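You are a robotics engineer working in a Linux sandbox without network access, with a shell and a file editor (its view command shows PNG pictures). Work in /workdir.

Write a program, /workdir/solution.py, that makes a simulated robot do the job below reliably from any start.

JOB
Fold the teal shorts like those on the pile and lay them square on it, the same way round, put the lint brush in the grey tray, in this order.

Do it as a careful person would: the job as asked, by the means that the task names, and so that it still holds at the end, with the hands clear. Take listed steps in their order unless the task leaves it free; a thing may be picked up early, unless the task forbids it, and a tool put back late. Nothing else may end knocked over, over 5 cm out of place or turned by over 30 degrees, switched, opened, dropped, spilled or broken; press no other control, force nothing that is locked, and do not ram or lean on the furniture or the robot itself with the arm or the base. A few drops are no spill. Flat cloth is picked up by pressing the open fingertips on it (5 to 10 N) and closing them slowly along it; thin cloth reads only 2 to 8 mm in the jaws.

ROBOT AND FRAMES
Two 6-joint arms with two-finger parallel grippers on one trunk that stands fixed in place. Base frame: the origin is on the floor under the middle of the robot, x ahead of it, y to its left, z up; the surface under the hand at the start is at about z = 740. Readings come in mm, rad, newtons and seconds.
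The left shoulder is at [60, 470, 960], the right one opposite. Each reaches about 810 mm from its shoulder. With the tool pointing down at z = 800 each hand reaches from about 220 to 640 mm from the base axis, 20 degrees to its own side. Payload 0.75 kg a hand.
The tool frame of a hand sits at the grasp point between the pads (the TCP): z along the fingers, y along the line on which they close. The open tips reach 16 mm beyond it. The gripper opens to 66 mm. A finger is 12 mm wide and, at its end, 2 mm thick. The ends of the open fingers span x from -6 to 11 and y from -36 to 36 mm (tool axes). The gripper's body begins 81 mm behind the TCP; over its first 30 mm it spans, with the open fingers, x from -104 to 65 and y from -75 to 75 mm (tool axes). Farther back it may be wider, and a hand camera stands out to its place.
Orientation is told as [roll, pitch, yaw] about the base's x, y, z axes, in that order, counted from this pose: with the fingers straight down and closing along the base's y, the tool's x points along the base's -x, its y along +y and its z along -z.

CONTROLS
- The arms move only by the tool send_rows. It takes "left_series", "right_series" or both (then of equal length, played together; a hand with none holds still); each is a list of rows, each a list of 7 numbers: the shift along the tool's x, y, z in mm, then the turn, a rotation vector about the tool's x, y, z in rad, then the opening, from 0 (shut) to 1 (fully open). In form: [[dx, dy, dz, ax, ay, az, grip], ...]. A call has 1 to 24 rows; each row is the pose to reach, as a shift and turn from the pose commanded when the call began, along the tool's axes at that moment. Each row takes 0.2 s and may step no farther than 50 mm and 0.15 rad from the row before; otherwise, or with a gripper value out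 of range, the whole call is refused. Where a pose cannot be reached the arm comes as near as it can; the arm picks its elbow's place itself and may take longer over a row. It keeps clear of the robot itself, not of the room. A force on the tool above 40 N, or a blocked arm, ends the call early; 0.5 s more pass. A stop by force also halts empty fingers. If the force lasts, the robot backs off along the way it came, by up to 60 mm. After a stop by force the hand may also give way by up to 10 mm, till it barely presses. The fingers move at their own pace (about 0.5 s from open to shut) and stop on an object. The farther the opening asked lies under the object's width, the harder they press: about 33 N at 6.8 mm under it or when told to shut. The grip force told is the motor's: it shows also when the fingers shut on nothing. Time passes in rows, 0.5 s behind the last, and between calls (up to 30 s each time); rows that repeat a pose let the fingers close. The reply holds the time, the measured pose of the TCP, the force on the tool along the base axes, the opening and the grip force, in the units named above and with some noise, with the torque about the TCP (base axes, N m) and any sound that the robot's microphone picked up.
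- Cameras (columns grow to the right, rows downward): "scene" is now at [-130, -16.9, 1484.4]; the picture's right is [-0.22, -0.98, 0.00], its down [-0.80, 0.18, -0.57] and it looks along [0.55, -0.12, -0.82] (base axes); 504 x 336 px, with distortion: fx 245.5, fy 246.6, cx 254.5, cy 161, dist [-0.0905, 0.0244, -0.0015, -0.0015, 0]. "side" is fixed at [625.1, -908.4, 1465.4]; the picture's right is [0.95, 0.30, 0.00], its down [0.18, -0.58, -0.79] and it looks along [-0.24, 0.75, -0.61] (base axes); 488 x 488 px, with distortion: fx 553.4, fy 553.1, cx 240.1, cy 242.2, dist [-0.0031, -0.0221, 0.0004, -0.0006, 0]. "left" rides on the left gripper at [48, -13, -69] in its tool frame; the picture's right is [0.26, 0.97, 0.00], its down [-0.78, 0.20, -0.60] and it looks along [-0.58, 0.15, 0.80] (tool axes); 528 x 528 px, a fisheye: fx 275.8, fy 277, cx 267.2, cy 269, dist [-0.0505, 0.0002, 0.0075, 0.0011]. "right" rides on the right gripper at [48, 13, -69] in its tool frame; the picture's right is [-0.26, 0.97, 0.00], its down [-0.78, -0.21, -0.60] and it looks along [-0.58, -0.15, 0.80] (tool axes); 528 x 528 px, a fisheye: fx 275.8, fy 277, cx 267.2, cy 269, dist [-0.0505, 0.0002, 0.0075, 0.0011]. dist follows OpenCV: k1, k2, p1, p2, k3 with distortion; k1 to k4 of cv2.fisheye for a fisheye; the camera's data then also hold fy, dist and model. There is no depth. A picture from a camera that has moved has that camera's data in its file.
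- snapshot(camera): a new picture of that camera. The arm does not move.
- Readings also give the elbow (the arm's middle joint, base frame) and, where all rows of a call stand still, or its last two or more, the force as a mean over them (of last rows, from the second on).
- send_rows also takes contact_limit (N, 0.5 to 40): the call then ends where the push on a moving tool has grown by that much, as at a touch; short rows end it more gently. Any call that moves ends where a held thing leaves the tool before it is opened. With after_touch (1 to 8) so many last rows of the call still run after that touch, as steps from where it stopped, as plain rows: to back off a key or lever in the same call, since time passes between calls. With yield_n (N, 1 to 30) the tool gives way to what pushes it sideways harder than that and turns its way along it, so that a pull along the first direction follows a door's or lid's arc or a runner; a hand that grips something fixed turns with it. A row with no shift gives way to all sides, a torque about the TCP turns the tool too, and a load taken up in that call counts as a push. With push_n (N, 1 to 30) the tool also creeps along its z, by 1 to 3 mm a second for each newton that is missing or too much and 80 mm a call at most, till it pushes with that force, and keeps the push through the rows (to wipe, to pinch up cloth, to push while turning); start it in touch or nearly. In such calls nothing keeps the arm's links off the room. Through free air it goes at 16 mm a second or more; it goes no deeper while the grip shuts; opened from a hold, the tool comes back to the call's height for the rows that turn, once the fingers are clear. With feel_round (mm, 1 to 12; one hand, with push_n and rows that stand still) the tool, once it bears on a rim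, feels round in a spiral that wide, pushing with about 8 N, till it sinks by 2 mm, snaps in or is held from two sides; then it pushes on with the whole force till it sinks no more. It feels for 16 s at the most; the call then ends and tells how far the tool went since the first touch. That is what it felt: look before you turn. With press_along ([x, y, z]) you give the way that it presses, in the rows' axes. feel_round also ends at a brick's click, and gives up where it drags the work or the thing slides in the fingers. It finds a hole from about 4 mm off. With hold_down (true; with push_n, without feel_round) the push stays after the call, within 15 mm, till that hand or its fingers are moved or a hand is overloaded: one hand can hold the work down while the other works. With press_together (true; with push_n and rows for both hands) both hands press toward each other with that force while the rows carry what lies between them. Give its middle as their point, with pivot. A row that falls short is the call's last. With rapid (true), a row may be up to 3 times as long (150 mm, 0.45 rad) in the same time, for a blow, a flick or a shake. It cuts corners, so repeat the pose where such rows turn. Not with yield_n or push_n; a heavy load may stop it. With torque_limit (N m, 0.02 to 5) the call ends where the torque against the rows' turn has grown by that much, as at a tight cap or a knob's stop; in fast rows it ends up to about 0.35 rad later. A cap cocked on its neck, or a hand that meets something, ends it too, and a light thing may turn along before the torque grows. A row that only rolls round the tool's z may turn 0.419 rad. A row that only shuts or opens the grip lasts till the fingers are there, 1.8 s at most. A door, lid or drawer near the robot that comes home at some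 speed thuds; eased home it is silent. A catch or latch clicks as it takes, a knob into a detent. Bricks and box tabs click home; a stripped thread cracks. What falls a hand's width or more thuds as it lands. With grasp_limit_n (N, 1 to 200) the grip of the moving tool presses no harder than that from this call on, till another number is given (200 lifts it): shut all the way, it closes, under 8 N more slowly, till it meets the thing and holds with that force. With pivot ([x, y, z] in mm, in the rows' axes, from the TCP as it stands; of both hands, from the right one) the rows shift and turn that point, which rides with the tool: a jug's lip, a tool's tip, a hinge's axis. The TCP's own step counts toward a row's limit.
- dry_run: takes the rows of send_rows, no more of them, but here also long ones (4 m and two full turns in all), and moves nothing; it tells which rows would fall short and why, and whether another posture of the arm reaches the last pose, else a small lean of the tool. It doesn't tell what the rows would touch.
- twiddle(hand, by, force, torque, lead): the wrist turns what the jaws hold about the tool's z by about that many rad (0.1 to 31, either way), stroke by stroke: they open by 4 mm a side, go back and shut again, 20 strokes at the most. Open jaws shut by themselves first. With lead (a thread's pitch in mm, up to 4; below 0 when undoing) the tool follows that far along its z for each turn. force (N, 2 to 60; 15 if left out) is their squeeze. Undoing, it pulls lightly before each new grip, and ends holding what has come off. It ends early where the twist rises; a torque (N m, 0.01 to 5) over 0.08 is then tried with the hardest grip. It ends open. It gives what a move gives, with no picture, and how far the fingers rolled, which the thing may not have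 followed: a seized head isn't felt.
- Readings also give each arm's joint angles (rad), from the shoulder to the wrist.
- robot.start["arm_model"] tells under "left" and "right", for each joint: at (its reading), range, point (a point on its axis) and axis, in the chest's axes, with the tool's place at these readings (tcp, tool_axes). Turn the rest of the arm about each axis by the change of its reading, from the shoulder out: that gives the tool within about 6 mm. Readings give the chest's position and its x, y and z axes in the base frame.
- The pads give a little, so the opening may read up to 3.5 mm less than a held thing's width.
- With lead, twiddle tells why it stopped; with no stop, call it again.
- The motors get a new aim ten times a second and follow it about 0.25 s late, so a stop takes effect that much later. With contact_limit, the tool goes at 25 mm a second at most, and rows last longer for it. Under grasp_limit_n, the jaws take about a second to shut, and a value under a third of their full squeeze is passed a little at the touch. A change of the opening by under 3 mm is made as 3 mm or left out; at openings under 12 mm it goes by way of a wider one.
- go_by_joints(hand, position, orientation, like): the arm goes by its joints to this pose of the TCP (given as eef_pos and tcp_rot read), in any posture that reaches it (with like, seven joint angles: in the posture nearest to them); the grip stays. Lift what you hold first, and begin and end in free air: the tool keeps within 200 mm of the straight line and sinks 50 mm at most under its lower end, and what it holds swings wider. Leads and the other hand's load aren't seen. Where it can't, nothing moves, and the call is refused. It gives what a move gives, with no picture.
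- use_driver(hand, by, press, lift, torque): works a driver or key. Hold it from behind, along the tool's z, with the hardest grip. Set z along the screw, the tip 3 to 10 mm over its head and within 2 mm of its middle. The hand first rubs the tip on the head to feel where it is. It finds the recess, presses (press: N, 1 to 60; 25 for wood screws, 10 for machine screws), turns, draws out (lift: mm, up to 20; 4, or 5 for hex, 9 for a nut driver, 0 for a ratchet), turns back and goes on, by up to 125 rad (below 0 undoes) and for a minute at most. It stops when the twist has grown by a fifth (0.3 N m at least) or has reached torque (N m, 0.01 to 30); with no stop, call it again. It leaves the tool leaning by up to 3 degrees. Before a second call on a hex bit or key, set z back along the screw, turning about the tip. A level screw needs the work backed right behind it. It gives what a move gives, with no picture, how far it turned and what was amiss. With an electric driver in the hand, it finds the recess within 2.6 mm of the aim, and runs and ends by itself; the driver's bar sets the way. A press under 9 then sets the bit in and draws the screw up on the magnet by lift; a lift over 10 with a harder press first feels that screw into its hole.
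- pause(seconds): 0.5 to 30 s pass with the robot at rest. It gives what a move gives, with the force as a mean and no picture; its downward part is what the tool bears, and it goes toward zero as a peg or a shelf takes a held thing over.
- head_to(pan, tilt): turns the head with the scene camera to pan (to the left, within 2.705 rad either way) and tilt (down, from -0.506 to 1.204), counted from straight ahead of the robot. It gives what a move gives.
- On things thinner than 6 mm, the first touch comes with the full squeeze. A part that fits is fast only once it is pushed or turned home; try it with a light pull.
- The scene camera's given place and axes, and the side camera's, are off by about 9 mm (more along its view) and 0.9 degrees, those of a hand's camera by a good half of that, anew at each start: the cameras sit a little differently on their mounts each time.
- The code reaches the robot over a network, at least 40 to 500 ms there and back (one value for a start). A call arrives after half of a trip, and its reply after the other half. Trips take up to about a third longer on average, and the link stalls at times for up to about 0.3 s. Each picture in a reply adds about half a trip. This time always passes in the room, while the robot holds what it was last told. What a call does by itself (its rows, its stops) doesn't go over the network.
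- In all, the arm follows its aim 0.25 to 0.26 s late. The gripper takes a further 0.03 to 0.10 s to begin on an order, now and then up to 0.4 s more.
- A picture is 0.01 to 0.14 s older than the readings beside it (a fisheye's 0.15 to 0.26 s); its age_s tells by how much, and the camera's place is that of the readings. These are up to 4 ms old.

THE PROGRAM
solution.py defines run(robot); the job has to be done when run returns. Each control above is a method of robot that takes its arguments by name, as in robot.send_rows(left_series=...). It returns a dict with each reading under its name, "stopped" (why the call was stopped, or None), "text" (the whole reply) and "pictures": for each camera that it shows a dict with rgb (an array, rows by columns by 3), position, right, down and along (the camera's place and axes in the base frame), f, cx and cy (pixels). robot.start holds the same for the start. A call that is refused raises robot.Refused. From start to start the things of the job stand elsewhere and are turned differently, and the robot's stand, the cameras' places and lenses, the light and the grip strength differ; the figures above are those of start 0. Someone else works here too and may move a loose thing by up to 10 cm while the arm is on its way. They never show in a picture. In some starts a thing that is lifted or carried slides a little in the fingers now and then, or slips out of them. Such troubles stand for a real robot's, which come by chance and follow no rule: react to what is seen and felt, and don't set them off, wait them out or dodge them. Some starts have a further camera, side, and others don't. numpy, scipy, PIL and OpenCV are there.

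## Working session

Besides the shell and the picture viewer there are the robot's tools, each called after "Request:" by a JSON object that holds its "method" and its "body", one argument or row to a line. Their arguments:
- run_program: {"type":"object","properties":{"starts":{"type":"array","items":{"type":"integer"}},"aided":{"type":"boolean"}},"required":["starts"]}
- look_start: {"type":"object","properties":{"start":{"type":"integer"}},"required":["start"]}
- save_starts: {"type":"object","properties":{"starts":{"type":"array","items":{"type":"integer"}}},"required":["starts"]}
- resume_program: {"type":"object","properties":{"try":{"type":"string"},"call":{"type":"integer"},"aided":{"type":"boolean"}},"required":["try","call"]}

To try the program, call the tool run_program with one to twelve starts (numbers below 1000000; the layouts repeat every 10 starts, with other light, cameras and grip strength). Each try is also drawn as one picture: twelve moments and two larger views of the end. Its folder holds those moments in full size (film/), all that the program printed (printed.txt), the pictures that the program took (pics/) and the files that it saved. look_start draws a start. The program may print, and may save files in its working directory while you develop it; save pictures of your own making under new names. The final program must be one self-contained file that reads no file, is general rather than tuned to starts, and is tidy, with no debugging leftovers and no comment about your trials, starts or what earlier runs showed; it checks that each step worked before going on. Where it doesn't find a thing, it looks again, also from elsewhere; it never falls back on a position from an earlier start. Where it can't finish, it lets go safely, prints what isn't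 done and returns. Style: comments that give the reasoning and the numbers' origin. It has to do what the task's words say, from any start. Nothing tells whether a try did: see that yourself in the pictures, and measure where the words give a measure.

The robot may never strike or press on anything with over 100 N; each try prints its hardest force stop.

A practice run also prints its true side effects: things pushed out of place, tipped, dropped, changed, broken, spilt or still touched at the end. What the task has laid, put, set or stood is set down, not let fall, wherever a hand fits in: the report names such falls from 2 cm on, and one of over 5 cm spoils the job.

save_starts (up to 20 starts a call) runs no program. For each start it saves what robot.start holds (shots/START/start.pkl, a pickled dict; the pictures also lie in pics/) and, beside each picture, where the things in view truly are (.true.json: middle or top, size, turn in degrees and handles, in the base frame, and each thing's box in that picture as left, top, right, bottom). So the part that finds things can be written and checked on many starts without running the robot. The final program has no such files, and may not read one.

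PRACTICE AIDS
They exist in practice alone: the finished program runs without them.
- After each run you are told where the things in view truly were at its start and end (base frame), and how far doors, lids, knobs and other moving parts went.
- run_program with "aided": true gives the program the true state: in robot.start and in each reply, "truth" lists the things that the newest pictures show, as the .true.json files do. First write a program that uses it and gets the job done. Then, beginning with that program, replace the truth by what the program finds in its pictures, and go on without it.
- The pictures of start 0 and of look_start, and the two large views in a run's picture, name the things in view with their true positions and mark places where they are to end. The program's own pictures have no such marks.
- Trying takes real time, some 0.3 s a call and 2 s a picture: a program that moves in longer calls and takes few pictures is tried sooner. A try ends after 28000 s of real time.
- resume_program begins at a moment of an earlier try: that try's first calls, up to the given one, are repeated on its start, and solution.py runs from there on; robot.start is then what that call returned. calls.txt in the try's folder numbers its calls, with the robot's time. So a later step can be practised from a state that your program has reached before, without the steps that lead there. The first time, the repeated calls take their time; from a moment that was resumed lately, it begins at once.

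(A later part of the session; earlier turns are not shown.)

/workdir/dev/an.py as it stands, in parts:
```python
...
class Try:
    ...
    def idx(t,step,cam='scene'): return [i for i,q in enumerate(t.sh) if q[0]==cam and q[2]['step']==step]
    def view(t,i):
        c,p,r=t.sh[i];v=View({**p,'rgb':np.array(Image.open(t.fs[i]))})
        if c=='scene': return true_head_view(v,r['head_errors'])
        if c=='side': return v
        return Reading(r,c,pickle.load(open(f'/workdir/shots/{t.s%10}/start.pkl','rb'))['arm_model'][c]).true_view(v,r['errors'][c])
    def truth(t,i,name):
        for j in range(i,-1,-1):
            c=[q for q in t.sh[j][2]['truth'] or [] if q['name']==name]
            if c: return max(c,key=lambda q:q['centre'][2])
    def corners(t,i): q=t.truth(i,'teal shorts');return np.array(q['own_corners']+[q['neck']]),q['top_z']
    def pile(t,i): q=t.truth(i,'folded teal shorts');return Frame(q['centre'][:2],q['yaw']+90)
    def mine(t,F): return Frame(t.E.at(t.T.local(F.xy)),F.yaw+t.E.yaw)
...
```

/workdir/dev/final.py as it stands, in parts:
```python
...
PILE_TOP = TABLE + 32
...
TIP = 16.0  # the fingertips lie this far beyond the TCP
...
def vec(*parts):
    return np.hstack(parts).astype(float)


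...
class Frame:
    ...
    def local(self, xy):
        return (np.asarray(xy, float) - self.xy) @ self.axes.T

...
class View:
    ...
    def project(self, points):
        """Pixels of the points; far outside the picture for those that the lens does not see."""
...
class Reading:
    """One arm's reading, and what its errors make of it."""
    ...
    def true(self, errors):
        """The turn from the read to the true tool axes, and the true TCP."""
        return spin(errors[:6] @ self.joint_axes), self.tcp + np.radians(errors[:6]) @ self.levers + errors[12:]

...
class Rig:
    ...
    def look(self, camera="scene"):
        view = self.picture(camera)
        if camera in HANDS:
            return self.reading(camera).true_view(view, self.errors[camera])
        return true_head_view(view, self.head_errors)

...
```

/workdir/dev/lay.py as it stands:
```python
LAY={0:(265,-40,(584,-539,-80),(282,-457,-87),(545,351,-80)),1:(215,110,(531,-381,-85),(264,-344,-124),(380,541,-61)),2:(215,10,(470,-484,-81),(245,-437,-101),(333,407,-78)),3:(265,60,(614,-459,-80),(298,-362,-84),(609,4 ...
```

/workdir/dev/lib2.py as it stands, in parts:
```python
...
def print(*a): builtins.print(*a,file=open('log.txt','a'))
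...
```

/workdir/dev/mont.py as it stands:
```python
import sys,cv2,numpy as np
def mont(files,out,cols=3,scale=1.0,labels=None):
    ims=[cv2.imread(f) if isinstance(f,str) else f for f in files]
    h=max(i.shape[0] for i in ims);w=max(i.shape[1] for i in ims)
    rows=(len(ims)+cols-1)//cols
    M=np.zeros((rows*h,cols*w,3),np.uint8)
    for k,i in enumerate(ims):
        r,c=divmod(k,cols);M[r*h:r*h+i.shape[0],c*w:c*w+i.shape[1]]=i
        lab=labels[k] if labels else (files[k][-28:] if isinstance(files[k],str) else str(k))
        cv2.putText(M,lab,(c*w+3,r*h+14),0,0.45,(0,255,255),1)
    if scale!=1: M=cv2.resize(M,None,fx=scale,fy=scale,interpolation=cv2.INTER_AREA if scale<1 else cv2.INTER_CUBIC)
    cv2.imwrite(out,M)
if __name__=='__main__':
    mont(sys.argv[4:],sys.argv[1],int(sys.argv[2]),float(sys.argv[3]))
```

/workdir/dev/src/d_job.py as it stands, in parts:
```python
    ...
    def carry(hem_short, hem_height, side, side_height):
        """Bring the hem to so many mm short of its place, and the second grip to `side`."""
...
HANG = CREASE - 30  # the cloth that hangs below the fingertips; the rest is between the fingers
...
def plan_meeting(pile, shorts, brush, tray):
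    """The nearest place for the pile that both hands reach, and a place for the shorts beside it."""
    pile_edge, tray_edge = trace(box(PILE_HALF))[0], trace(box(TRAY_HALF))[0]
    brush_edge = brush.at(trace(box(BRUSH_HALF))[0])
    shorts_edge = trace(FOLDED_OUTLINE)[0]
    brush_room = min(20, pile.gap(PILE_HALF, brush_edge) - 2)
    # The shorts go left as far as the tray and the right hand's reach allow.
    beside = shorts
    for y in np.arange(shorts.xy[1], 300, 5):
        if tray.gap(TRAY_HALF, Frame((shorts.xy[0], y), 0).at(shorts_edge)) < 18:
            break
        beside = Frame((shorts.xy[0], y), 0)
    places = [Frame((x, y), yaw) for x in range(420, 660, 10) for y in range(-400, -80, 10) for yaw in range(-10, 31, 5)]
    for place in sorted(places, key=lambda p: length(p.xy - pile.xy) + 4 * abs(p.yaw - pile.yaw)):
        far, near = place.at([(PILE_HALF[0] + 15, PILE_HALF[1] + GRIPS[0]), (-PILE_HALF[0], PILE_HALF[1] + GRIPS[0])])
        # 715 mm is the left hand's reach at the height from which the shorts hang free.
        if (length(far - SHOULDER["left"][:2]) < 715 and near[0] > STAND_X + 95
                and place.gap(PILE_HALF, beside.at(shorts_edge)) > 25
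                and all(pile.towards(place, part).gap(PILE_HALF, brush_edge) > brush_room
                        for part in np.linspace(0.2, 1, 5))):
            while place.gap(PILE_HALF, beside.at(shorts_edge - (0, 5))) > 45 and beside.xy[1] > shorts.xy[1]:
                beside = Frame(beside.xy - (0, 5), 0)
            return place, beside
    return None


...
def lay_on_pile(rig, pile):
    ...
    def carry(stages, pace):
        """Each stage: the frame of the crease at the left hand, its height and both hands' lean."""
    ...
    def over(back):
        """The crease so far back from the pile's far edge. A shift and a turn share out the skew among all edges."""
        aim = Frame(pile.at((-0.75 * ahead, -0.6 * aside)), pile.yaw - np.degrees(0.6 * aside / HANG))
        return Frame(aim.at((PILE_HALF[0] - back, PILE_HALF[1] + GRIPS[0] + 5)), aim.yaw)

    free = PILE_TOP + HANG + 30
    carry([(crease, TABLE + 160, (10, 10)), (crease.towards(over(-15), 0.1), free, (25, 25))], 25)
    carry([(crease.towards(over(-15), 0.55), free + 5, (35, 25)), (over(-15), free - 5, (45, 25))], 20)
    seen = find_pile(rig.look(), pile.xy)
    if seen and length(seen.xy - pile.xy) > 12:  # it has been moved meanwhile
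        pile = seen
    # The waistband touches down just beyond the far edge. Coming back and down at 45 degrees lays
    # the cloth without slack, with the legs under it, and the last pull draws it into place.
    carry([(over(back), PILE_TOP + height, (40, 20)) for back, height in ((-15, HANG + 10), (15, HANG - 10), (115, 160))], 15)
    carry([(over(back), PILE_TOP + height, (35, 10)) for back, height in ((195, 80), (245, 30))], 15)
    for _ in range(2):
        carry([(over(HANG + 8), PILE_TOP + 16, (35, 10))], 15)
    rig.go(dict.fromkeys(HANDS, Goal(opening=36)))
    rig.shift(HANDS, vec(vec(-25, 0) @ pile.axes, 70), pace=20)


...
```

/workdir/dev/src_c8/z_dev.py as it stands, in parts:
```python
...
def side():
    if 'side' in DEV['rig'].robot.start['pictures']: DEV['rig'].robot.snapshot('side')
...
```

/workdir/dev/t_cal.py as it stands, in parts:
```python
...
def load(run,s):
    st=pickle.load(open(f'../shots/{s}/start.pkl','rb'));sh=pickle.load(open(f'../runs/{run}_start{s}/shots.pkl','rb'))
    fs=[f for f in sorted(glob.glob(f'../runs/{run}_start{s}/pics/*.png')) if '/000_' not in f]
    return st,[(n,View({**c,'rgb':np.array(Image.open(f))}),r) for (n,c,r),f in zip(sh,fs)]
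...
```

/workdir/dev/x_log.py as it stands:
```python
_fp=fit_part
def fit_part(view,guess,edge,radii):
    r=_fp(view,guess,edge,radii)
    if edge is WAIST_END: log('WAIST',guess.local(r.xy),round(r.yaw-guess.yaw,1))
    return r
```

```bash
cd /workdir/dev; cat > q18.py <<'E'
from an import *
for run in sys.argv[1:]:
  for d in sorted(glob.glob(f'/workdir/runs/{run}_start*'),key=lambda d:int(d.split('start')[1])):
    s=int(d.split("start")[1]);t=Try(run,s)
    if not t.idx("take_crease"): continue
    n=len(t.sh)-1;P=t.pile(n);q=t.truth(n,'teal shorts');C=np.array(q['corners']);L=P.local(C[:,:2])
    w=[l for l in t.log if l.startswith('WAIST')]
    print(run,s,' '.join(f'({a:4.0f},{b:4.0f},{z:.0f})' for (a,b),z in zip(L,C[:,2])),'c',P.local(q['centre'][:2]),q['top_z'],q['lies_open'],w)
E
python q18.py 030 031 033
```

```text
030 228 (  55,-146,776) ( 130, 160,781) (-136, 150,796) (-138,-135,782) c [-24.  20.] 803.0 0.33 ['WAIST [-0.8 -0.1] -1.3']
030 300 (-149,-129,783) (  49,-158,775) ( 127, 172,780) (-136, 152,789) c [-25.  21.] 803.0 0.33 ['WAIST [1.2 0.9] 0.0']
030 301 (-134,-135,787) (  70,-146,776) ( 134, 162,784) (-132, 155,796) c [-18.  21.] 810.0 0.32 ['WAIST [2.8 1.1] -0.6']
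030 302 (-136,-139,784) (  27,-169,768) ( 129, 157,791) (-133, 150,785) c [-25.  16.] 803.0 0.33 ['WAIST [6.6 4.5] -0.2']
030 303 (-141,-130,795) (  55,-167,777) ( 136, 146,783) (-126, 151,790) c [-20.  11.] 817.0 0.32 ['WAIST [-5.5 -7. ] -0.3']
030 304 (-129,-131,781) (  55,-148,777) ( 139, 148,783) (-134, 151,783) c [-16.  19.] 808.0 0.31 ['WAIST [ -1.5 -10.5] -1.1']
030 305 (-134,-138,785) (  73,-141,778) ( 136, 161,784) (-130, 152,795) c [-17.  21.] 806.0 0.33 ['WAIST [2.2 6.2] -0.1']
030 306 (-146,-124,769) (  60,-149,779) ( 132, 154,786) (-138, 154,790) c [-21.  20.] 801.0 0.32 ['WAIST [-4.5 -5.1] -1.1']
030 307 (-146,-136,785) (  57,-161,776) ( 132, 151,782) (-132, 154,792) c [-24.  16.] 820.0 0.32 ['WAIST [-1.3 -6. ] -0.9']
030 309 (-144,-120,775) (  48,-152,777) ( 139, 162,782) (-128, 159,794) c [-21.  24.] 807.0 0.33 ['WAIST [4.5 4.6] -0.7']
031 307 (-146,-138,784) (  44,-157,776) ( 130, 160,779) (-140, 156,789) c [-26.  20.] 809.0 0.33 ['WAIST [2.3 3.5] -0.5']
031 310 (-137,-130,779) (  48,-162,774) ( 134, 152,784) (-132, 156,786) c [-23.  17.] 801.0 0.32 ['WAIST [ 1.7 -6. ] -0.6']
031 311 (-129,-136,784) (  57,-158,774) ( 143, 154,792) (-119, 159,786) c [-13.  18.] 813.0 0.32 ['WAIST [-3.4  1.9] 0.2']
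031 312 (-148,-123,784) (  63,-147,778) ( 133, 159,783) (-135, 159,791) c [-24.  23.] 813.0 0.33 ['WAIST [2.5 0.4] -1.2']
031 313 (-135,-134,786) (  69,-144,776) ( 137, 161,782) (-130, 155,798) c [-19.  22.] 807.0 0.32 ['WAIST [2.9 5.3] -0.2']
031 314 (-137,-133,781) (  60,-154,776) ( 136, 160,782) (-130, 145,798) c [-18.  18.] 805.0 0.32 ['WAIST [3.  9.1] 0.1']
031 315 (-147,-133,787) (  63,-158,774) ( 130, 154,789) (-135, 151,781) c [-25.  15.] 805.0 0.33 ['WAIST [5.9 5. ] -0.2']
031 316 (-141,-135,782) (  63,-155,775) ( 129, 157,782) (-131, 145,798) c [-19.  15.] 809.0 0.32 ['WAIST [-1.2 16. ] 0.1']
031 317 (-148,-140,787) (  30,-166,778) ( 129, 155,779) (-140, 149,789) c [-27.  15.] 813.0 0.32 ['WAIST [0.5 4.6] -0.2']
031 318 (  38,-165,774) ( 137, 166,786) (-132, 144,794) (-164,-122,796) c [-23.  16.] 817.0 0.34 ['WAIST [-2.  28.1] 0.8']
031 319 (-143,-131,781) (  52,-162,774) ( 134, 153,783) (-132, 154,788) c [-23.  17.] 804.0 0.32 ['WAIST [ 2.4 -2.5] -0.4']
033 318 (  49,-147,777) ( 134, 147,789) (-133, 154,796) (-162,-115,783) c [-26.  21.] 799.0 0.33 ['WAIST [-3.5  6.7] -0.7']
033 320 (-154,-127,785) (  62,-155,779) ( 135, 152,791) (-130, 152,795) c [-22.  16.] 807.0 0.33 ['WAIST [1.2 7. ] 0.2']
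033 321 (-137,-120,781) (  71,-134,776) ( 136, 168,784) (-127, 155,798) c [-16.  28.] 808.0 0.33 ['WAIST [-0.7 -3.6] -1.0']
033 322 (-162,-141,778) (  27,-163,775) ( 128, 150,785) (-137, 148,792) c [-36.  12.] 809.0 0.34 ['WAIST [0.2 1.6] -1.0']
033 323 (-132,-139,787) (  59,-150,778) ( 137, 149,788) (-130, 149,800) c [-20.  17.] 810.0 0.32 ['WAIST [-2.5 -2.9] -1.8']
033 324 (-141,-133,786) (  56,-154,773) ( 138, 156,781) (-131, 152,787) c [-17.  17.] 806.0 0.33 ['WAIST [2.4 7.3] -0.1']
033 325 (-139,-139,781) (  46,-158,777) ( 132, 161,787) (-137, 157,790) c [-24.  20.] 809.0 0.33 ['WAIST [2.9 2.4] -0.4']
033 326 (-133,-133,784) (  67,-150,776) ( 131, 161,783) (-133, 149,792) c [-17.  18.] 804.0 0.32 ['WAIST [ 0.6 12.9] -0.0']
033 327 (-141,-141,785) (  61,-156,776) ( 123, 160,780) (-144, 147,790) c [-26.  16.] 805.0 0.32 ['WAIST [3.  7.6] -0.2']
033 328 (  51,-158,776) ( 129, 157,788) (-139, 153,789) (-142,-136,787) c [-25.  17.] 807.0 0.32 ['WAIST [-2.5  1.3] -0.4']
033 329 (-128,-123,778) (  54,-154,775) ( 136, 156,788) (-126, 162,790) c [-18.  25.] 804.0 0.32 ['WAIST [ -1.3 -10.3] -1.0']
033 332 (-152,-127,787) (  50,-159,774) ( 132, 159,789) (-132, 156,792) c [-25.  20.] 813.0 0.33 ['WAIST [1.2 2.2] -0.2']
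```

```bash
cd /workdir/dev; cat > q19.py <<'E'
from an import *
ims=[];lab=[]
for run,s in (('033',322),('033',318),('033',332),('033',326),('030',303),('033',323)):
    t=Try(run,s);n=len(t.sh)-1;P=t.mine(t.pile(n))
    for i in (t.idx('return_pile','side')[-1:]+[t.idx('')[-1]]):
        v=t.view(i);u=v.project(vec(P.xy,780)).astype(int);im=np.array(Image.open(t.fs[i]))[...,2::-1]
        r=(150,100) if t.sh[i][0]=='side' else (66,44)
        im=cv2.getRectSubPix(np.ascontiguousarray(im),(2*r[0],2*r[1]),(float(u[0]),float(u[1])))
        ims.append(cv2.resize(im,(480,320),interpolation=cv2.INTER_CUBIC));lab.append(f'{s} {t.sh[i][0]}')
mont(ims,'/tmp/a.png',3,1,lab)
E
python q19.py
```

```text
(no output)
```

View /tmp/a.png

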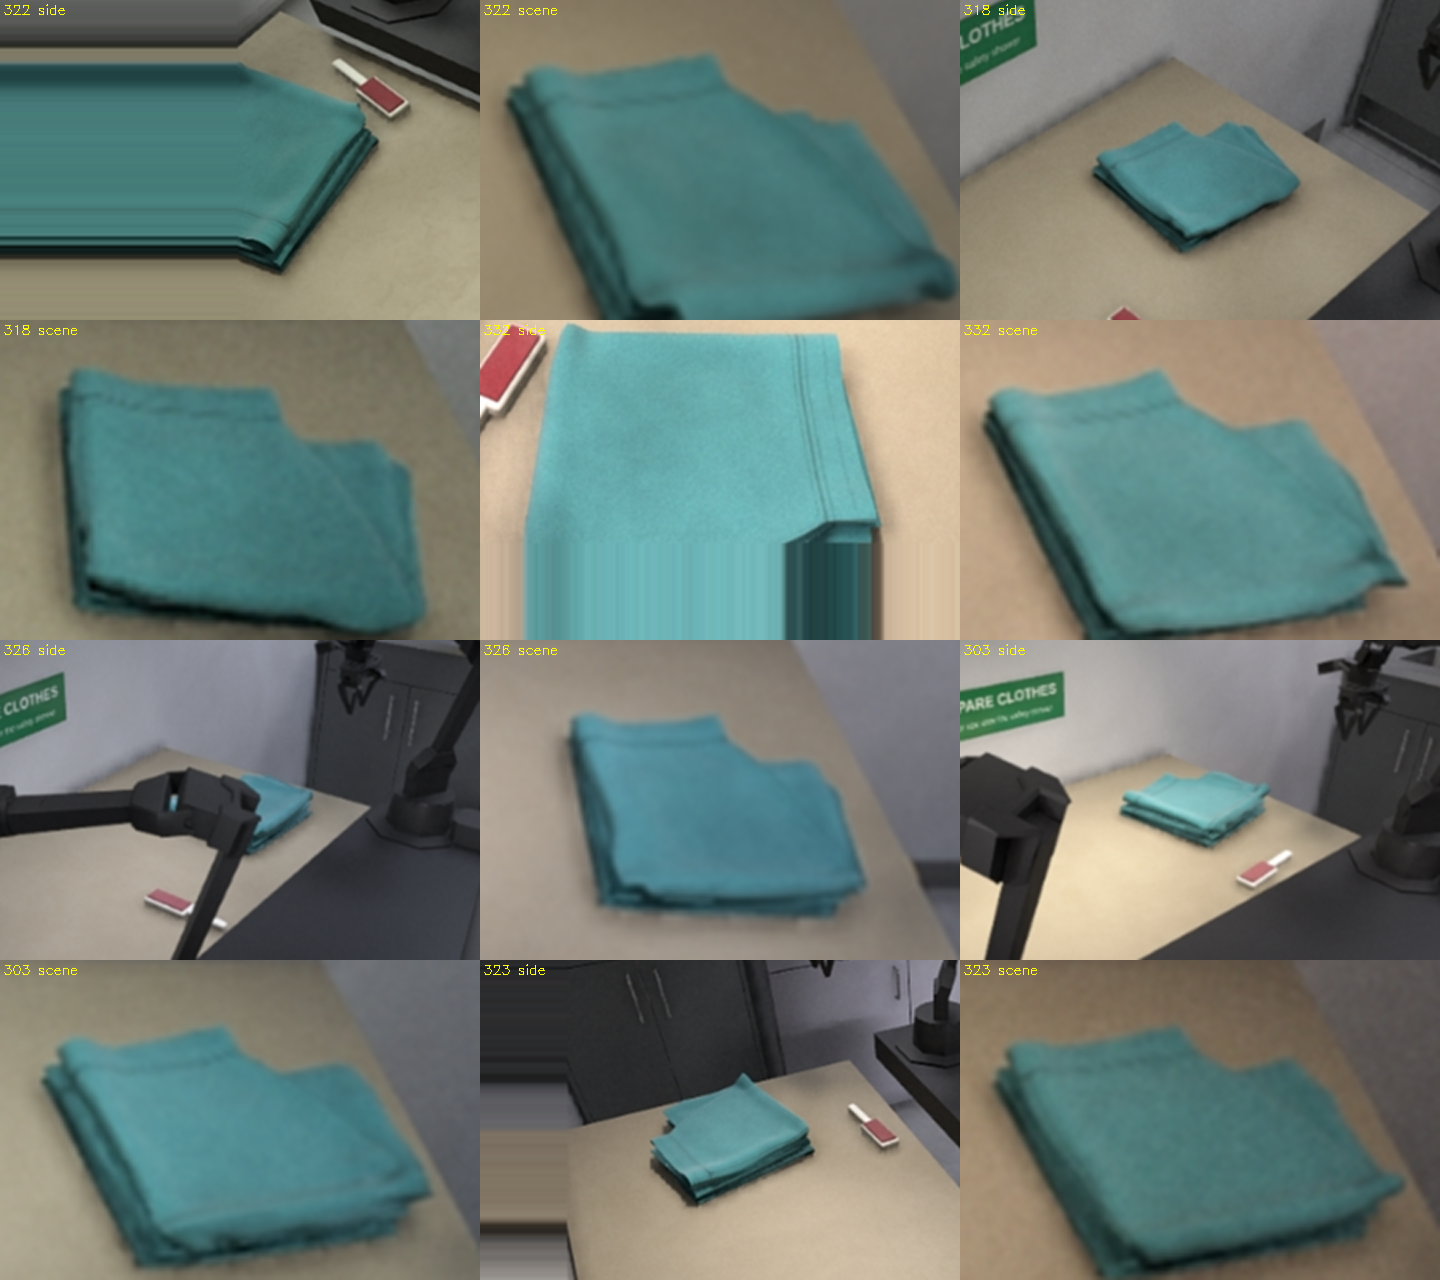

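```bash
cd /workdir/dev; cat > q20.py <<'E'
from an import *
def tip(t,i,h):
    r=t.sh[i][2];R=Reading(r,h,pickle.load(open(f'/workdir/shots/{t.s%10}/start.pkl','rb'))['arm_model'][h]);turn,tcp=R.true(r['errors'][h]);return tcp+TIP*(turn@R.axes)[:,2]
rows=[]
for run in sys.argv[1:]:
  for d in sorted(glob.glob(f'/workdir/runs/{run}_start*'),key=lambda d:int(d.split('start')[1])):
    s=int(d.split("start")[1]);t=Try(run,s)
    if not t.idx("take_crease"): continue
    n=len(t.sh)-1;P=t.pile(n);q=t.truth(n,'teal shorts');L=P.local(np.array(q['own_corners'])[:,:2]);K=P.local(np.array(q['corners'])[:,:2])
    a,b=t.idx('lay_on_pile')[:2];z=t.idx('take_crease')[-1]
    C0,Ca,Cb=t.corners(z)[0],t.corners(a)[0],t.corners(b)[0]
    hb=tip(t,b,'right');hang=hb[2]-Cb[:,2]
    drawn=Ca[:,0]-C0[:,0]
    w=t.sh[a][2]['right_width'],t.sh[a][2]['left_width']
    print(s,'Lh-Rh flat %4.0f'%(C0[0,0]-C0[1,0]),'drawn Lh,Rh,Rw,Lw',drawn[:4],'hang',hang[:4],'fwd',(Cb[:4,0]-hb[0]),'end',L[:4,0],'corner %.0f'%K[:,0].min(),'w',w, 'slack Lh,Rh',(hang[:2]-119-L[:2,0]))
E
python q20.py 030 031 033
```

```text
228 Lh-Rh flat   11 drawn Lh,Rh,Rw,Lw [ 19.  14. -29. -28.] hang [158. 181. 255. 238.] fwd [-25.   9.  34.  49.] end [ 15.  55. 135. 128.] corner -138 w (7.1, 6.4) slack Lh,Rh [24.  7.]
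300 Lh-Rh flat   23 drawn Lh,Rh,Rw,Lw [ 21.  17. -16. -22.] hang [152. 181. 267. 239.] fwd [-25.   2.  -6.  13.] end [  5.  49. 150. 130.] corner -149 w (8.0, 7.7) slack Lh,Rh [29. 14.]
301 Lh-Rh flat   29 drawn Lh,Rh,Rw,Lw [ 17.  12. -15. -19.] hang [157. 190. 261. 236.] fwd [-33.  24.  17.  38.] end [  5.  70. 148. 136.] corner -134 w (7.1, 7.1) slack Lh,Rh [33.  1.]
302 Lh-Rh flat    8 drawn Lh,Rh,Rw,Lw [ 14.  13. -12. -16.] hang [167. 176. 274. 240.] fwd [-54. -30.  -6.  29.] end [  9.  27. 145. 123.] corner -136 w (7.8, 7.7) slack Lh,Rh [39. 30.]
303 Lh-Rh flat   19 drawn Lh,Rh,Rw,Lw [ 16.  21. -19. -25.] hang [154. 172. 260. 225.] fwd [-15.  25.  -1.  43.] end [ 13.  55. 145. 128.] corner -141 w (6.7, 7.5) slack Lh,Rh [21. -3.]
304 Lh-Rh flat    4 drawn Lh,Rh,Rw,Lw [ 21.  23. -23. -25.] hang [179. 185. 265. 232.] fwd [-40.  19.  23.  45.] end [ 15.  55. 148. 130.] corner -134 w (8.5, 8.0) slack Lh,Rh [44. 10.]
305 Lh-Rh flat   14 drawn Lh,Rh,Rw,Lw [ 12.  12. -16. -16.] hang [172. 197. 259. 238.] fwd [-22.  14.  -1.  24.] end [ 28.  73. 148. 136.] corner -134 w (11.1, 8.1) slack Lh,Rh [25.  5.]
306 Lh-Rh flat   12 drawn Lh,Rh,Rw,Lw [ 23.  25. -25. -29.] hang [172. 184. 258. 236.] fwd [-36.   2.  -4.  16.] end [ 27.  60. 139. 128.] corner -146 w (7.9, 7.3) slack Lh,Rh [26.  5.]
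307 Lh-Rh flat   14 drawn Lh,Rh,Rw,Lw [ 24.  27. -22. -22.] hang [163. 182. 258. 230.] fwd [-42.  -7. -18.  10.] end [ -3.  57. 139. 128.] corner -146 w (8.6, 8.3) slack Lh,Rh [47.  6.]
309 Lh-Rh flat   14 drawn Lh,Rh,Rw,Lw [ 14.  14. -15. -22.] hang [163. 180. 274. 243.] fwd [-20.  13.  -8.  14.] end [  4.  48. 153. 127.] corner -144 w (8.8, 8.1) slack Lh,Rh [40. 13.]
307 Lh-Rh flat   15 drawn Lh,Rh,Rw,Lw [ 25.  25. -26. -26.] hang [161. 183. 254. 242.] fwd [-56.  -4.  -4.  14.] end [ -1.  44. 135. 133.] corner -146 w (8.2, 7.4) slack Lh,Rh [43. 20.]
310 Lh-Rh flat    3 drawn Lh,Rh,Rw,Lw [ 25.  24. -22. -25.] hang [172. 176. 255. 244.] fwd [-37.  23.   9.  33.] end [ -4.  48. 133. 131.] corner -137 w (7.8, 7.8) slack Lh,Rh [57.  9.]
311 Lh-Rh flat   21 drawn Lh,Rh,Rw,Lw [ 26.  25. -20. -26.] hang [152. 179. 260. 234.] fwd [-20.   5.  19.  42.] end [ 10.  57. 151. 140.] corner -129 w (7.5, 7.1) slack Lh,Rh [23.  3.]
312 Lh-Rh flat   14 drawn Lh,Rh,Rw,Lw [ 17.  10. -12. -23.] hang [161. 195. 267. 237.] fwd [-48.  -9.  -6.  16.] end [  2.  63. 144. 123.] corner -148 w (7.8, 7.5) slack Lh,Rh [40. 13.]
313 Lh-Rh flat   19 drawn Lh,Rh,Rw,Lw [ 16.  16. -12. -16.] hang [165. 195. 260. 243.] fwd [-18.  19.   5.  22.] end [ 21.  69. 145. 135.] corner -135 w (8.6, 7.0) slack Lh,Rh [25.  6.]
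314 Lh-Rh flat   21 drawn Lh,Rh,Rw,Lw [ 20.  19. -15. -20.] hang [158. 182. 261. 241.] fwd [-32.   9. -11.  13.] end [ 14.  60. 147. 138.] corner -137 w (7.1, 7.5) slack Lh,Rh [25.  2.]
315 Lh-Rh flat   22 drawn Lh,Rh,Rw,Lw [ 17.  14. -13. -20.] hang [160. 192. 263. 237.] fwd [-5. 19.  6. 28.] end [ 22.  63. 141. 129.] corner -147 w (8.3, 9.5) slack Lh,Rh [19. 11.]
316 Lh-Rh flat   17 drawn Lh,Rh,Rw,Lw [ 11.  12. -16. -22.] hang [167. 199. 260. 239.] fwd [-52.  -8.  -1.  32.] end [ -2.  63. 144. 133.] corner -141 w (6.8, 7.2) slack Lh,Rh [50. 18.]
317 Lh-Rh flat   15 drawn Lh,Rh,Rw,Lw [ 21.  22. -27. -25.] hang [157. 181. 255. 235.] fwd [-65. -18.  -7.  18.] end [ -8.  30. 138. 132.] corner -148 w (5.9, 7.0) slack Lh,Rh [45. 31.]
318 Lh-Rh flat   27 drawn Lh,Rh,Rw,Lw [ 30.  15. -13. -11.] hang [116. 175. 265. 252.] fwd [-61.  -6.  16.  29.] end [-66.  38. 153. 147.] corner -164 w (8.3, 5.8) slack Lh,Rh [63. 18.]
319 Lh-Rh flat   23 drawn Lh,Rh,Rw,Lw [ 24.  25. -24. -26.] hang [156. 176. 249. 240.] fwd [-9. 19. 11. 23.] end [ 11.  52. 134. 133.] corner -143 w (7.6, 6.8) slack Lh,Rh [26.  5.]
318 Lh-Rh flat   29 drawn Lh,Rh,Rw,Lw [ 13.  16. -26. -28.] hang [152. 180. 249. 242.] fwd [-35.  -6.  33.  47.] end [ 17.  49. 130. 116.] corner -162 w (7.8, 6.4) slack Lh,Rh [17. 13.]
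320 Lh-Rh flat   13 drawn Lh,Rh,Rw,Lw [ 13.  11. -14. -21.] hang [161. 190. 262. 239.] fwd [-56. -14.   1.  26.] end [-11.  62. 143. 132.] corner -154 w (10.8, 7.6) slack Lh,Rh [53.  9.]
321 Lh-Rh flat   19 drawn Lh,Rh,Rw,Lw [ 13.  15. -18. -26.] hang [160. 186. 259. 235.] fwd [-17.  19.   2.  24.] end [ 24.  71. 147. 133.] corner -137 w (6.8, 6.9) slack Lh,Rh [17. -3.]
322 Lh-Rh flat    7 drawn Lh,Rh,Rw,Lw [ 24.  25. -20. -26.] hang [153. 163. 268. 244.] fwd [-53.  -7. -15.  18.] end [-27.  27. 137. 122.] corner -162 w (8.1, 5.2) slack Lh,Rh [61. 18.]
323 Lh-Rh flat   13 drawn Lh,Rh,Rw,Lw [ 23.  25. -22. -22.] hang [170. 178. 259. 236.] fwd [-10.  25.   5.  27.] end [ 20.  59. 141. 129.] corner -132 w (7.4, 7.0) slack Lh,Rh [31.  1.]
324 Lh-Rh flat   25 drawn Lh,Rh,Rw,Lw [ 20.  22. -14. -23.] hang [158. 180. 263. 237.] fwd [-26. -13.  -2.  44.] end [ 22.  56. 146. 137.] corner -141 w (7.5, 7.0) slack Lh,Rh [17.  5.]
325 Lh-Rh flat   29 drawn Lh,Rh,Rw,Lw [ 20.  21. -21. -26.] hang [148. 173. 262. 235.] fwd [-4. 27. -3. 26.] end [  7.  46. 143. 128.] corner -139 w (7.0, 7.7) slack Lh,Rh [22.  8.]
326 Lh-Rh flat   21 drawn Lh,Rh,Rw,Lw [ 13.  12. -18. -20.] hang [171. 200. 264. 242.] fwd [-45. -16. -14.  32.] end [ 19.  67. 144. 135.] corner -133 w (7.5, 8.1) slack Lh,Rh [33. 14.]
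327 Lh-Rh flat    9 drawn Lh,Rh,Rw,Lw [ 13.  14. -16. -19.] hang [182. 200. 260. 240.] fwd [-38.  -1.  -5.  17.] end [ 20.  61. 137. 129.] corner -144 w (7.4, 7.2) slack Lh,Rh [43. 19.]
328 Lh-Rh flat   21 drawn Lh,Rh,Rw,Lw [ 25.  24. -24. -27.] hang [154. 178. 252. 241.] fwd [-39.  -7.  14.  33.] end [ 12.  51. 135. 133.] corner -142 w (8.3, 7.2) slack Lh,Rh [23.  8.]
329 Lh-Rh flat   10 drawn Lh,Rh,Rw,Lw [ 18.  20. -23. -29.] hang [173. 179. 260. 242.] fwd [-9. 20.  5. 26.] end [ 31.  54. 138. 131.] corner -128 w (8.3, 8.3) slack Lh,Rh [23.  6.]
332 Lh-Rh flat   15 drawn Lh,Rh,Rw,Lw [ 27.  26. -13. -21.] hang [157. 179. 257. 233.] fwd [-53. -16.  -5.  18.] end [ -4.  50. 139. 130.] corner -152 w (8.1, 7.5) slack Lh,Rh [42. 10.]
```

```bash
cd /workdir/dev; cat x_tmp.py; echo ------; cat mkres.py; echo ------; cat x_res.py | head -40; cat build.sh; grep -n "lay_on_pile" -A48 ../runs/033_start322/log.txt | cut -c1-170 | sed -n 1,90p
```

```text
def rep(rig,tag):
    o=rig.robot.r.snapshot(camera='scene');T=o['truth']
    P=[q for q in T if q['name']=='folded teal shorts'];S=[q for q in T if q['name']=='teal shorts'][0]
    if P: P=max(P,key=lambda q:q['centre'][2]);DEV['P']=Frame(P['centre'][:2],P['yaw']+90)
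    P=DEV.get('P') or Frame((429,-197),9)
    C=np.array(S['own_corners']+[S['neck'],S['centre']]);log(tag,np.int32(P.local(C[:,:2])).tolist(),C[:,2],S['top_z'],'tips',P.local(rig.tip('left')[:2]),P.local(rig.tip('right')[:2]))
    return P
def run(robot):
    rig=Rig(robot);rig.opening=dict.fromkeys(HANDS,0)
    P=rep(rig,'held')
    rig.go(dict.fromkeys(HANDS, Goal(opening=36)));rep(rig,'open')
    for by in BY:
        rig.shift(HANDS, vec(vec(by[0], 0) @ P.axes, by[1]), pace=20);rep(rig,'moved')
    rig.park();rep(rig,'end')
    tip=vec(P.at((-60,0)),1000);rig.go({'right':Goal(tip,leaning('right',tip,tool(P.yaw),0))});rig.look('right');rig.park()
BY=[(-25,70)]
------
# makes x_res.py: resume just after the crease has been pinched; prints the calls to resume at
from an import *
import re
out={}
for a in sys.argv[1:]:
    run,s=a.split('/');t=Try(run,int(s));r=t.sh[-1][2]
    k=[i for i,l in enumerate(t.log) if l.startswith('< take_crease')][0]
    T=[float(re.match(r' +\[([\d.]+)\]',l).group(1)) for l in t.log[:k] if re.match(r' +\[([\d.]+)\]',l)][-1]
    call=[int(l.split()[0]) for l in open(t.d+'/calls.txt') if abs(float(l.split()[1])-T)<0.06 and 'send_rows' in l][0]
    n=lambda l:[float(x) for x in re.findall(r'-?\d+\.?\d*',l)]
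    pile=n([l for l in t.log if l.startswith('> lay_on_pile')][0]);sh=n(t.log[k]);home=n([l for l in t.log if l.startswith('> slide_pile')][0])[:3]
    out[T]=dict(e={h:r['errors'][h].tolist() for h in HANDS},h=r['head_errors'].tolist(),pile=pile,sh=sh,home=home,E=[*t.E.xy.tolist(),t.E.yaw])
    print(f'{run}_start{s}',call,T)
open('x_res.py','w').write('RES='+repr(out)+'''
def run(robot):
    rig=Rig(robot);R=RES[min(RES,key=lambda T:abs(T-robot.start['t']))]
    rig.errors={h:vec(R['e'][h]) for h in HANDS};rig.head_errors=vec(R['h']);rig.opening=dict.fromkeys(HANDS,0)
    log('< calibrate F(%.1f,%.1f,%.2f)'%tuple(R['E']))
    F=lambda n:Frame(n[:2],n[2])
    def tc(rig): DEV['step']='take_crease';rig.look();DEV['step']='lay_on_pile';return F(R['sh']),vec(R['sh'][3:])
    globals()['take_crease']=tc
    try: lay_on_pile(rig,F(R['pile']))
    except GiveUp as e: log('GIVEUP',e)
    let_go(rig);pile=find_pile(rig.look(),R['pile'][:2],STACK_TOP) or F(R['pile'])
    tip=vec(pile.at((-30,0)),1000);rig.go({'right':Goal(tip,leaning('right',tip,tool(pile.yaw),0))});rig.look('right');rig.park()
''')
------
RES={143.5: {'e': {'left': [-0.41385372850564606, 0.07159460713977353, -0.003923422405068334, 0.28692949712037397, -1.0392861096734654, -1.2090895287970154, 0.22710661314475772, -0.10720766731391639, 0.06066927947754724, -3.6564798771862534, -1.447245596467671, 4.919671832945215, -4.376855808427671, -7.2419545179173594, -3.7363339704703105], 'right': [-0.017453810286635587, 0.6902476645643932, -0.9248488214897306, -2.347118645606324, 2.2643548691623807, -4.0571534295593885, 0.03900588171992198, -0.4635140818606767, -0.057744685301542836, 4.8638379341268045, -0.12291143819551427, -0.9277842696207553, -2.8786329768495658, 6.153624186518425, 3.198150317566093]}, 'h': [-0.6887360241980923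, -0.42454371782169503, -0.1111441074597077, 9.093201778117255, 2.2933016844090393, -15.302035705531505], 'pile': [444.0, -198.0, 11.1], 'sh': [683.0, 293.0, -2.0, -11.3, -3.0], 'home': [561.0, -417.0, 9.8], 'E': [693.0, 107.0, -0.3]}, 169.2: {'e': {'left': [-1.3764267744563932, 0.15576287078285356, -0.4090501876405773, 2.328939791570448, -0.5288219167136687, 2.111879571988306, -0.23247069194978298, -0.029612950646134437, -0.06646390803651658, 1.0892410515396096, 1.6989509354990167, -0.12423222902185652, 3.3464200060861278, -3.836293141568076, -2.2508380029081256], 'right': [0.006313291464968126, 0.3373487371571338, -0.6911406039681741, -1.7763477314781304, -2.3526493160361523, 1.1674302053209036, 0.013994507031605125, -0.5268870152297169, 0.007898918917514638, 1.0855728023223978, 1.3313079056627906, 2.1085233114312847, -3.5239595943085953, 6.133553053481318, -1.3911420590281809]}, 'h': [-0.5651338507706559, -0.5363830186403065, 0.15016806938189436, -0.3523024569610662, -2.26722096231743, -2.147121019819567], 'pile': [442.0, -235.0, 14.0], 'sh': [744.0, 281.0, -1.6, -4.5, -0.3], 'home': [647.0, -446.0, 11.9], 'E': [756.0, 55.0, -0.2]}, 186.9: {'e': {'left': [-0.914459818150673, 0.32683762810507744, -0.30678603528643533, -0.4969818111546866, -0.1405297505715275, 0.30009260674587734, 0.09700584258746373, 0.10929612720692213, -0.04249448715710905, 1.45186414969523, 2.265759755563203, 2.415557563205846, 0.7550790877065248, -4.853104912481232, -2.599912557726517], 'right': [-0.40214249615921727, 0.3301333574180997, -0.2027018305318766, 0.8172513121289329, -3.3757476062281913, -0.16363088415123095, 0.10406736139306316, 0.014270885215359373, 0.0020875189861908556, 6.836476521703372, 0.6683249956640489, 2.7129653508536804, 0.32480013114329087, 6.423479134884614, -1.690819958904168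]}, 'h': [-0.43563636340863127, 0.24949378430349115, -0.1721947086743515, -0.6948430904899494, -1.4890793485919445, 0.8958319575482008], 'pile': [444.0, -191.0, 11.3], 'sh': [717.0, 287.0, -1.0, -3.0, 1.4], 'home': [484.0, -480.0, 8.7], 'E': [705.0, 12.0, 0.3]}, 172.4: {'e': {'left': [-2.0849988499149927, 0.48532165898569046, -0.46063466240583556, 4.515367854876734, 1.2845495337602373, 1.9340274410144165, -0.2293445198643182, -0.24505602659740874, 0.014294844355584908, 1.5669443801594687, -2.834978328406456, -4.135248376915318, 3.579052050088915, -1.3217477350953548, 3.463773312588693], 'right': [-0.050068625775012095, 0.09772706343003416, -0.1224918234758851, -1.1932262280568673, -1.0919584863103264, -5.379793275712528, -0.32425787834663533, -0.3334258572996577, -0.10648515147582066, -4.800075497385408, -1.7166566045925156, 6.357119052501966, -3.7137002163606323, 3.969878764945037, -2.2442570251136216]}, 'h': [-0.10649669746913912, 0.004455825572843235, -0.23143553168257588, 0.3374661723949103, -2.8574677690078407, 0.7992407777342966], 'pile': [447.0, -192.0, -1.3], 'sh': [686.0, 282.0, -2.4, -15.8, -4.0], 'home': [580.0, -381.0, -8.4], 'E': [698.0, 105.0, -0.2]}, 152.9: {'e': {'left': [-0.9862224421463691, 0.0883990379345829, -0.4715877067176958, 2.524241416990247, 2.589498719187755, 1.796982360994961, 0.2861522820134316, -0.1782590325576982, -0.04040664388374073, -7.050753968428685, 1.0804477291048582, 4.164196658509594, 3.51659105904623, -8.90847128979454, -2.331461589748885], 'right': [0.7225057506222986, 0.24293121858793637, 0.8417992922660116, -4.878234103985569, 0.19761057227699005, -0.22418705084971696, -0.5720375056795489, -0.04891001317396343, -0.050086055796873065, -4.743333283119079, 3.0486751028014605, -1.852851106121101, -0.6868018413522514, 9.045810894336222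, 3.5491353564881556]}, 'h': [-0.3409628791677205, 0.9475403298726286, -0.22889825539042452, -1.287729129569885, 0.5421734999687666, -8.46118994379242], 'pile': [484.0, -206.0, 13.4], 'sh': [684.0, 291.0, 0.3, -16.7, -2.2], 'home': [530.0, -390.0, 4.9], 'E': [693.0, 100.0, -0.3]}}
def run(robot):
    rig=Rig(robot);R=RES[min(RES,key=lambda T:abs(T-robot.start['t']))]
    rig.errors={h:vec(R['e'][h]) for h in HANDS};rig.head_errors=vec(R['h']);rig.opening=dict.fromkeys(HANDS,0)
    log('< calibrate F(%.1f,%.1f,%.2f)'%tuple(R['E']))
    F=lambda n:Frame(n[:2],n[2])
    def tc(rig): DEV['step']='take_crease';rig.look();DEV['step']='lay_on_pile';return F(R['sh']),vec(R['sh'][3:])
    globals()['take_crease']=tc
    try: lay_on_pile(rig,F(R['pile']))
    except GiveUp as e: log('GIVEUP',e)
    let_go(rig);pile=find_pile(rig.look(),R['pile'][:2],STACK_TOP) or F(R['pile'])
    tip=vec(pile.at((-30,0)),1000);rig.go({'right':Goal(tip,leaning('right',tip,tool(pile.yaw),0))});rig.look('right');rig.park()
cd /workdir/dev; cat src/a_base.py src/b_see.py src/c_arm.py src/d_job.py > final.py
if [ "$1" = dev ]; then cat final.py src/z_dev.py $2 > ../solution.py; else cp final.py ../solution.py; fi
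python3 -m py_compile ../solution.py; wc -l final.py
157:> lay_on_pile  F(429,-200,10.0)
158-> take_crease 
159-< find_shorts F(706,291,-2.0)
160-< fit_part F(703,294,-1.8)
161-< fit_fold [-6.5 -4.7]
162-      [209.4] l 16  [427.3 280.7 802.2] e [ 5.   6.9 -3.3] F [-6.8  3.7 -0.2] w 65.5 0.0 
163-      [209.4] r 16  [415.4  58.7 799.5] e [ 0.1  5.4 -6. ] F [-10.9 -13.    1.1] w 65.9 0.1 
164-   #33 SH [[228,-6,755],[221,-12,742],[688,91,743],[682,88,757]] n[699,278,758] top768 B(245,-437,751,-101,t0) T(333,407,12) P(429,-197,9) P(422,-194,7)
165-< find_shorts F(706,291,-2.0)
166-> pinch   
167-      [211.7] l 1  [425.2 274.1 800.9] e [ 2.9  0.3 -4.6] F [ 8.2 -3.8 -1.9] w 65.5 0.1 
168-      [211.7] r 1  [414.7  50.4 789.1] e [ -0.6  -2.8 -16.4] F [ 4.8  5.3 -4.2] w 65.9 0.0 
169-      [212.8] l 1  [424.9 271.9 771.9] e [ 2.7 -1.9  8.4] F [ 1.5 -0.7  2.5] w 65.5 0.0 
170-      [212.8] r 1  [421.4  57.4 785.2] e [ 6.   4.1 21.7] F [2.1 2.  3.6] w 65.9 0.1 
171-      [215.0] l 2 T [422.8 273.4 754.1] e [ 0.5 -0.4 -1.4] F [ 1.2 -0.1  3.6] w 65.5 0.1 
172-      [215.0] r 2 T [414.6  52.9 753.4] e [-0.7 -0.3 -2.1] F [-4.4 -5.4  2.5] w 65.9 0.1 
173-      [217.3] l 6 T [422.  273.1 744.5] e [-0.7 -0.3  1. ] F [-4.4  2.2  6. ] w 65.5 0.5 
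174-      [217.3] r 6 T [414.5  53.2 744.8] e [-0.1  0.3  1.3] F [-7.1 -7.4  5.2] w 62.9 0.1 
175-      [219.0] l 4 P [423.1 272.1 743.1] e [ 1.1 -1.  -1.4] F [-3.6  1.8  9.9] w 63.3 0.1 
176-      [219.0] r 4 P [415.2  54.3 744.4] e [ 0.7  1.1 -0.3] F [-3.1 -4.5  6.7] w 63.3 0.2 
177-      [220.7] l 4 P [423.3 272.  743. ] e [ 0.1 -0.1 -0.1] F [-0.9  0.4  8.8] w 63.3 0.1 
178-      [220.7] r 4 P [415.2  54.3 744.2] e [-0.   0.1 -0.2] F [-7.6 -9.7  9.7] w 63.3 0.0 
179-FELT {'left': 0.0, 'right': -3.9}
180-      [226.6] l 1  [423.  272.  742.8] e [-0.2 -0.  -0.2] F [-1.  -0.3  8.7] w 8.5 7.2 
181-      [226.6] r 1  [413.9  57.7 745. ] e [-1.3  3.4  0.8] F [ 0.7 -0.1  7.5] w 8.5 27.8 
182-      [228.9] l 1  [423.  271.6 743.1] e [ 0.  -0.4  0.3] F [ 2.7 -1.9  2.7] w 6.3 18.9 
183-      [230.1] l 1  [423.  271.6 743.2] e [-0.  -0.   0.1] F [ 2.  -1.7  1. ] w 6.3 18.7 
184-      [232.1] l 3  [417.3 273.2 757.5] e [ -5.7   1.6 -13.7] F [ 4.4 -3.8 -5.9] w 5.2 32.5 
185-      [232.1] r 3  [409.5  52.6 749.8] e [ -4.5  -5.1 -23.1] F [ 4.7  5.9 -3.8] w 8.1 27.4 
186-< pinch True
187-< take_crease None
188-   #34 SH [[252,-13,754],[246,-18,742],[668,97,743],[656,87,758]] n[668,280,763] top786 B(245,-437,751,-101,t0) T(333,407,12) P(422,-194,7) P(429,-197,9)
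189-< fit_part F(675,194,-3.0)
190-WAIST [0.2 1.6] -1.0
191-      [236.4] l 14  [ 428.9  244.  1047.7] e [-2.4  2.1 -4.3] F [ 1.2 -2.4 -5.5] w 5.2 33.0 
192-      [236.4] r 14  [ 422.5   23.6 1046.1] e [-5.7  2.4 -5.9] F [ 1.   2.2 -5.4] w 8.1 26.6 
193-      [240.9] l 18  [ 558.3  -40.7 1057.1] e [ 0.5 -1.3 10.1] F [-12.8  11.3  -6.7] w 4.8 33.2 
194-      [240.9] r 18  [ 595.  -257.3 1061.5] e [-0.4 -0.4 14.5] F [-13.5  -2.3  -5.7] w 8.1 26.8 
195-   #35 SH [[542,-326,912],[588,-338,902],[580,-200,797],[613,-204,821]] n[623,-31,828] top1093 B(245,-437,751,-101,t0) P(429,-197,9) P(422,-194,7)
196-< find_pile F(430,-200,10.0)
197-      [245.5] l 14  [437.2 -65.4 920.9] e [  7.5  -3.8 -11.1] F [ 10.7 -14.7  -1.7] w 4.8 32.5 
198-      [245.5] r 14  [ 473.7 -282.1  927.5] e [ 6.4 -3.  -4.5] F [ 9.4  5.3 -1.3] w 8.1 26.7 
199-      [249.0] l 13  [310.1 -89.4 823.2] e [ 8.6 -5.6 21.2] F [ 2.3 -3.1  3.2] w 4.8 32.7 
200-      [249.0] r 13  [ 346.3 -300.8  808.4] e [7.1 0.5 6.4] F [2.  2.7 3.2] w 8.1 26.8 
201-      [250.7] l 3  [289.2 -87.7 789.8] e [ 0.5 -1.7  1.8] F [ 2.3 -5.4  3.1] w 4.8 32.6 
202-      [250.7] r 3  [ 327.3 -301.7  789.2] e [0.9 1.8 1.2] F [2.8 3.4 5.2] w 8.1 26.9 
203-      [251.8] l 1  [288.6 -86.9 788.1] e [-0.2 -0.9  0.1] F [ 2.1 -3.6  2.2] w 4.8 32.6 
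204-      [251.8] r 1  [ 324.8 -302.6  787. ] e [-1.6  0.9 -1. ] F [-2.1  2.   3.3] w 8.1 27.2 
205-      [254.1] l 1  [288.3 -88.  788.9] e [-0.2 -1.1  0.8] F [ 0.2 -2.7  0.6] w 35.5 0.1 
--
209:< lay_on_pile None
210-> let_go 
211-      [257.9] l 1  [260.5 -85.8 835.9] e [ 0.3 -0.8  1. ] F [ 1.9 -2.1  0.7] w 49.6 0.1 
212-      [257.9] r 1  [ 297.7 -312.2  852. ] e [-0.2 -0.3  0.3] F [ 4.5  1.4 -2.6] w 50.0 0.0 
213-      [262.2] l 17  [ 275.3  587.  1006.8] e [-14.7  -0.5  -3.2] F [-5.3 -2.6 -4.2] w 64.8 0.1 
214-      [262.2] r 17  [ 288.2 -596.9 1005.6] e [-1.8 -9.4 -4.4] F [-5.   3.3 -3.4] w 65.1 0.1 
215-< let_go None
216-   #36 SH [[428,-355,763],[483,-350,776],[570,-206,775],[556,-217,797]] n[529,-27,795] top813 B(245,-437,751,-101,t0) T(333,407,12)
217-< find_pile F(428,-200,9.3)
218-> return_pile  F(428,-200,9.3) F(471,-486,8.9)
219-< find_brush F(246,-439,-100.2)
220-> push_pile  F(428,-200,9.3) F(453,-368,9.1) [  2.2 168.5] [ 0 -1]
221-      [267.9] r 16  [396.    4.7 772.6] e [-1.4  3.9 -9.4] F [ -9.6 -14.5   2.2] w 65.1 0.1 
222-      [269.3] r 2  [403.2  -1.5 755.5] e [5.  2.5 3.5] F [1.7 2.3 3.7] w 65.1 0.0 
223-      [270.6] r 2  [397.4  -3.5 750.7] e [-0.8  0.6 -1.3] F [2.9 3.9 1.6] w 65.1 0.0 
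224-      [275.1] r 18  [ 422.9 -195.3  746.3] e [-6.3  6.4 -5.7] F [ 7.2 10.5 -0.1] w 65.1 0.0 
225-      [277.3] r 7  [ 425.1 -167.9  861.8] e [  3.1 -10.7 -10.2] F [ 0.  -0.3 -5.2] w 65.1 0.0 
226-< push_pile None
227-      [281.0] r 14  [ 292.8 -598.7 1010.1] e [  2.8 -11.2   0.1] F [-2.   0.7 -5.2] w 65.1 0.1 
228-   #38 SH [[459,-522,762],[514,-518,776],[598,-372,775],[583,-383,798]] n[552,-194,795] top810 B(245,-437,751,-101,t0) T(333,407,12) P(456,-364,11) P(449,-361,8)
229-< find_pile F(453,-387,12.6)
230-< find_brush F(247,-439,-100.2)
231-> push_pile  F(453,-387,12.6) F(471,-486,8.9) [ 14.1 168.5] [ 0 -1]
232-      [286.4] r 15  [ 424.8 -175.1  783.7] e [ 2.7 10.2  1.7] F [1.7 1.4 2.7] w 65.1 0.2 
233-      [287.9] r 3  [ 424.1 -189.6  750.3] e [ 1.   0.6 -1.7] F [1.5 2.2 3.5] w 65.1 0.0 
234-      [291.2] r 12  [ 455.2 -314.2  747.7] e [-3.9  3.2 -4.3] F [7.1 6.  0. ] w 65.1 0.2 
235-      [293.5] r 7  [ 452.  -283.3  863.3] e [ -0.1 -10.3  -8.7] F [ 0.5 -0.3 -5.5] w 65.1 0.1 
236-< push_pile None
237-      [297.1] r 14  [ 291.2 -596.5 1009.4] e [ 1.2 -9.  -0.6] F [-0.4  0.1 -4.3] w 65.1 0.1 
238-   #40 SH [[479,-641,761],[533,-640,775],[622,-497,775],[608,-508,798]] n[582,-318,795] top809 B(245,-437,751,-101,t0) T(333,407,12) P(481,-483,9) P(475,-479,6)
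239-< find_pile F(473,-486,10.2)
240-< return_pile F(473,-486,10.2)
241-> put_brush_in_tray  F(329,410,12.8)
242-< find_brush F(247,-439,-100.0)
243-< find_tray F(329,410,12.7)
244-> carry_brush  right F(247,-439,-100.0) F(340,0,180.0) 740.0
245-> take_brush  right F(247,-439,-100.0) F(340,0,180.0) 740.0
246-      [305.0] r 11  [ 250.2 -454.2  879.9] e [7.2 4.1 4.9] F [1.1 0.1 3.4] w 50.0 0.0 
247-      [306.5] r 2  [ 243.8 -456.9  826.1] e [0.8 1.4 1.1] F [2.4 0.1 3. ] w 50.0 0.0 
248-< find_brush F(250,-435,-100.6)
```

```bash
cd /workdir/dev; cp -r src src_c9; python - <<'E'
s=open('mkres.py').read()
s=s.replace("return F(R['sh']),vec(R['sh'][3:])","return None")
open('mkres.py','w').write(s)
s=open('src/d_job.py').read()
old=s[s.index("    carry([(over(back), PILE_TOP + height, (40, 20)) for back"):s.index("    for _ in range(2):\n        carry([(over(HANG + 8)")]
new='''    carry([(over(back), PILE_TOP + height, (40, 20)) for back, height in ((-20, HANG + 10), (-15, HANG - 15), (75, 160))], 15)
    carry([(over(back), PILE_TOP + height, (35, 10)) for back, height in ((155, 80), (205, 30))], 15)
'''
s=s.replace(old,new);open('src/d_job.py','w').write(s)
E
python mkres.py 033/322 033/320 033/332 033/318 031/317 033/321; cat x_log.py x_res.py > x.py; cat >> x.py <<'E'
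_hold2=check_hold
def check_hold(rig):
    _hold2(rig); rig.look(); side()
E
sh build.sh dev x.py
```

```text
033_start322 131 232.1
033_start320 113 165.3
033_start332 126 204.7
033_start318 140 194.2
031_start317 123 179.6
033_start321 110 169.3
1198 final.py
```

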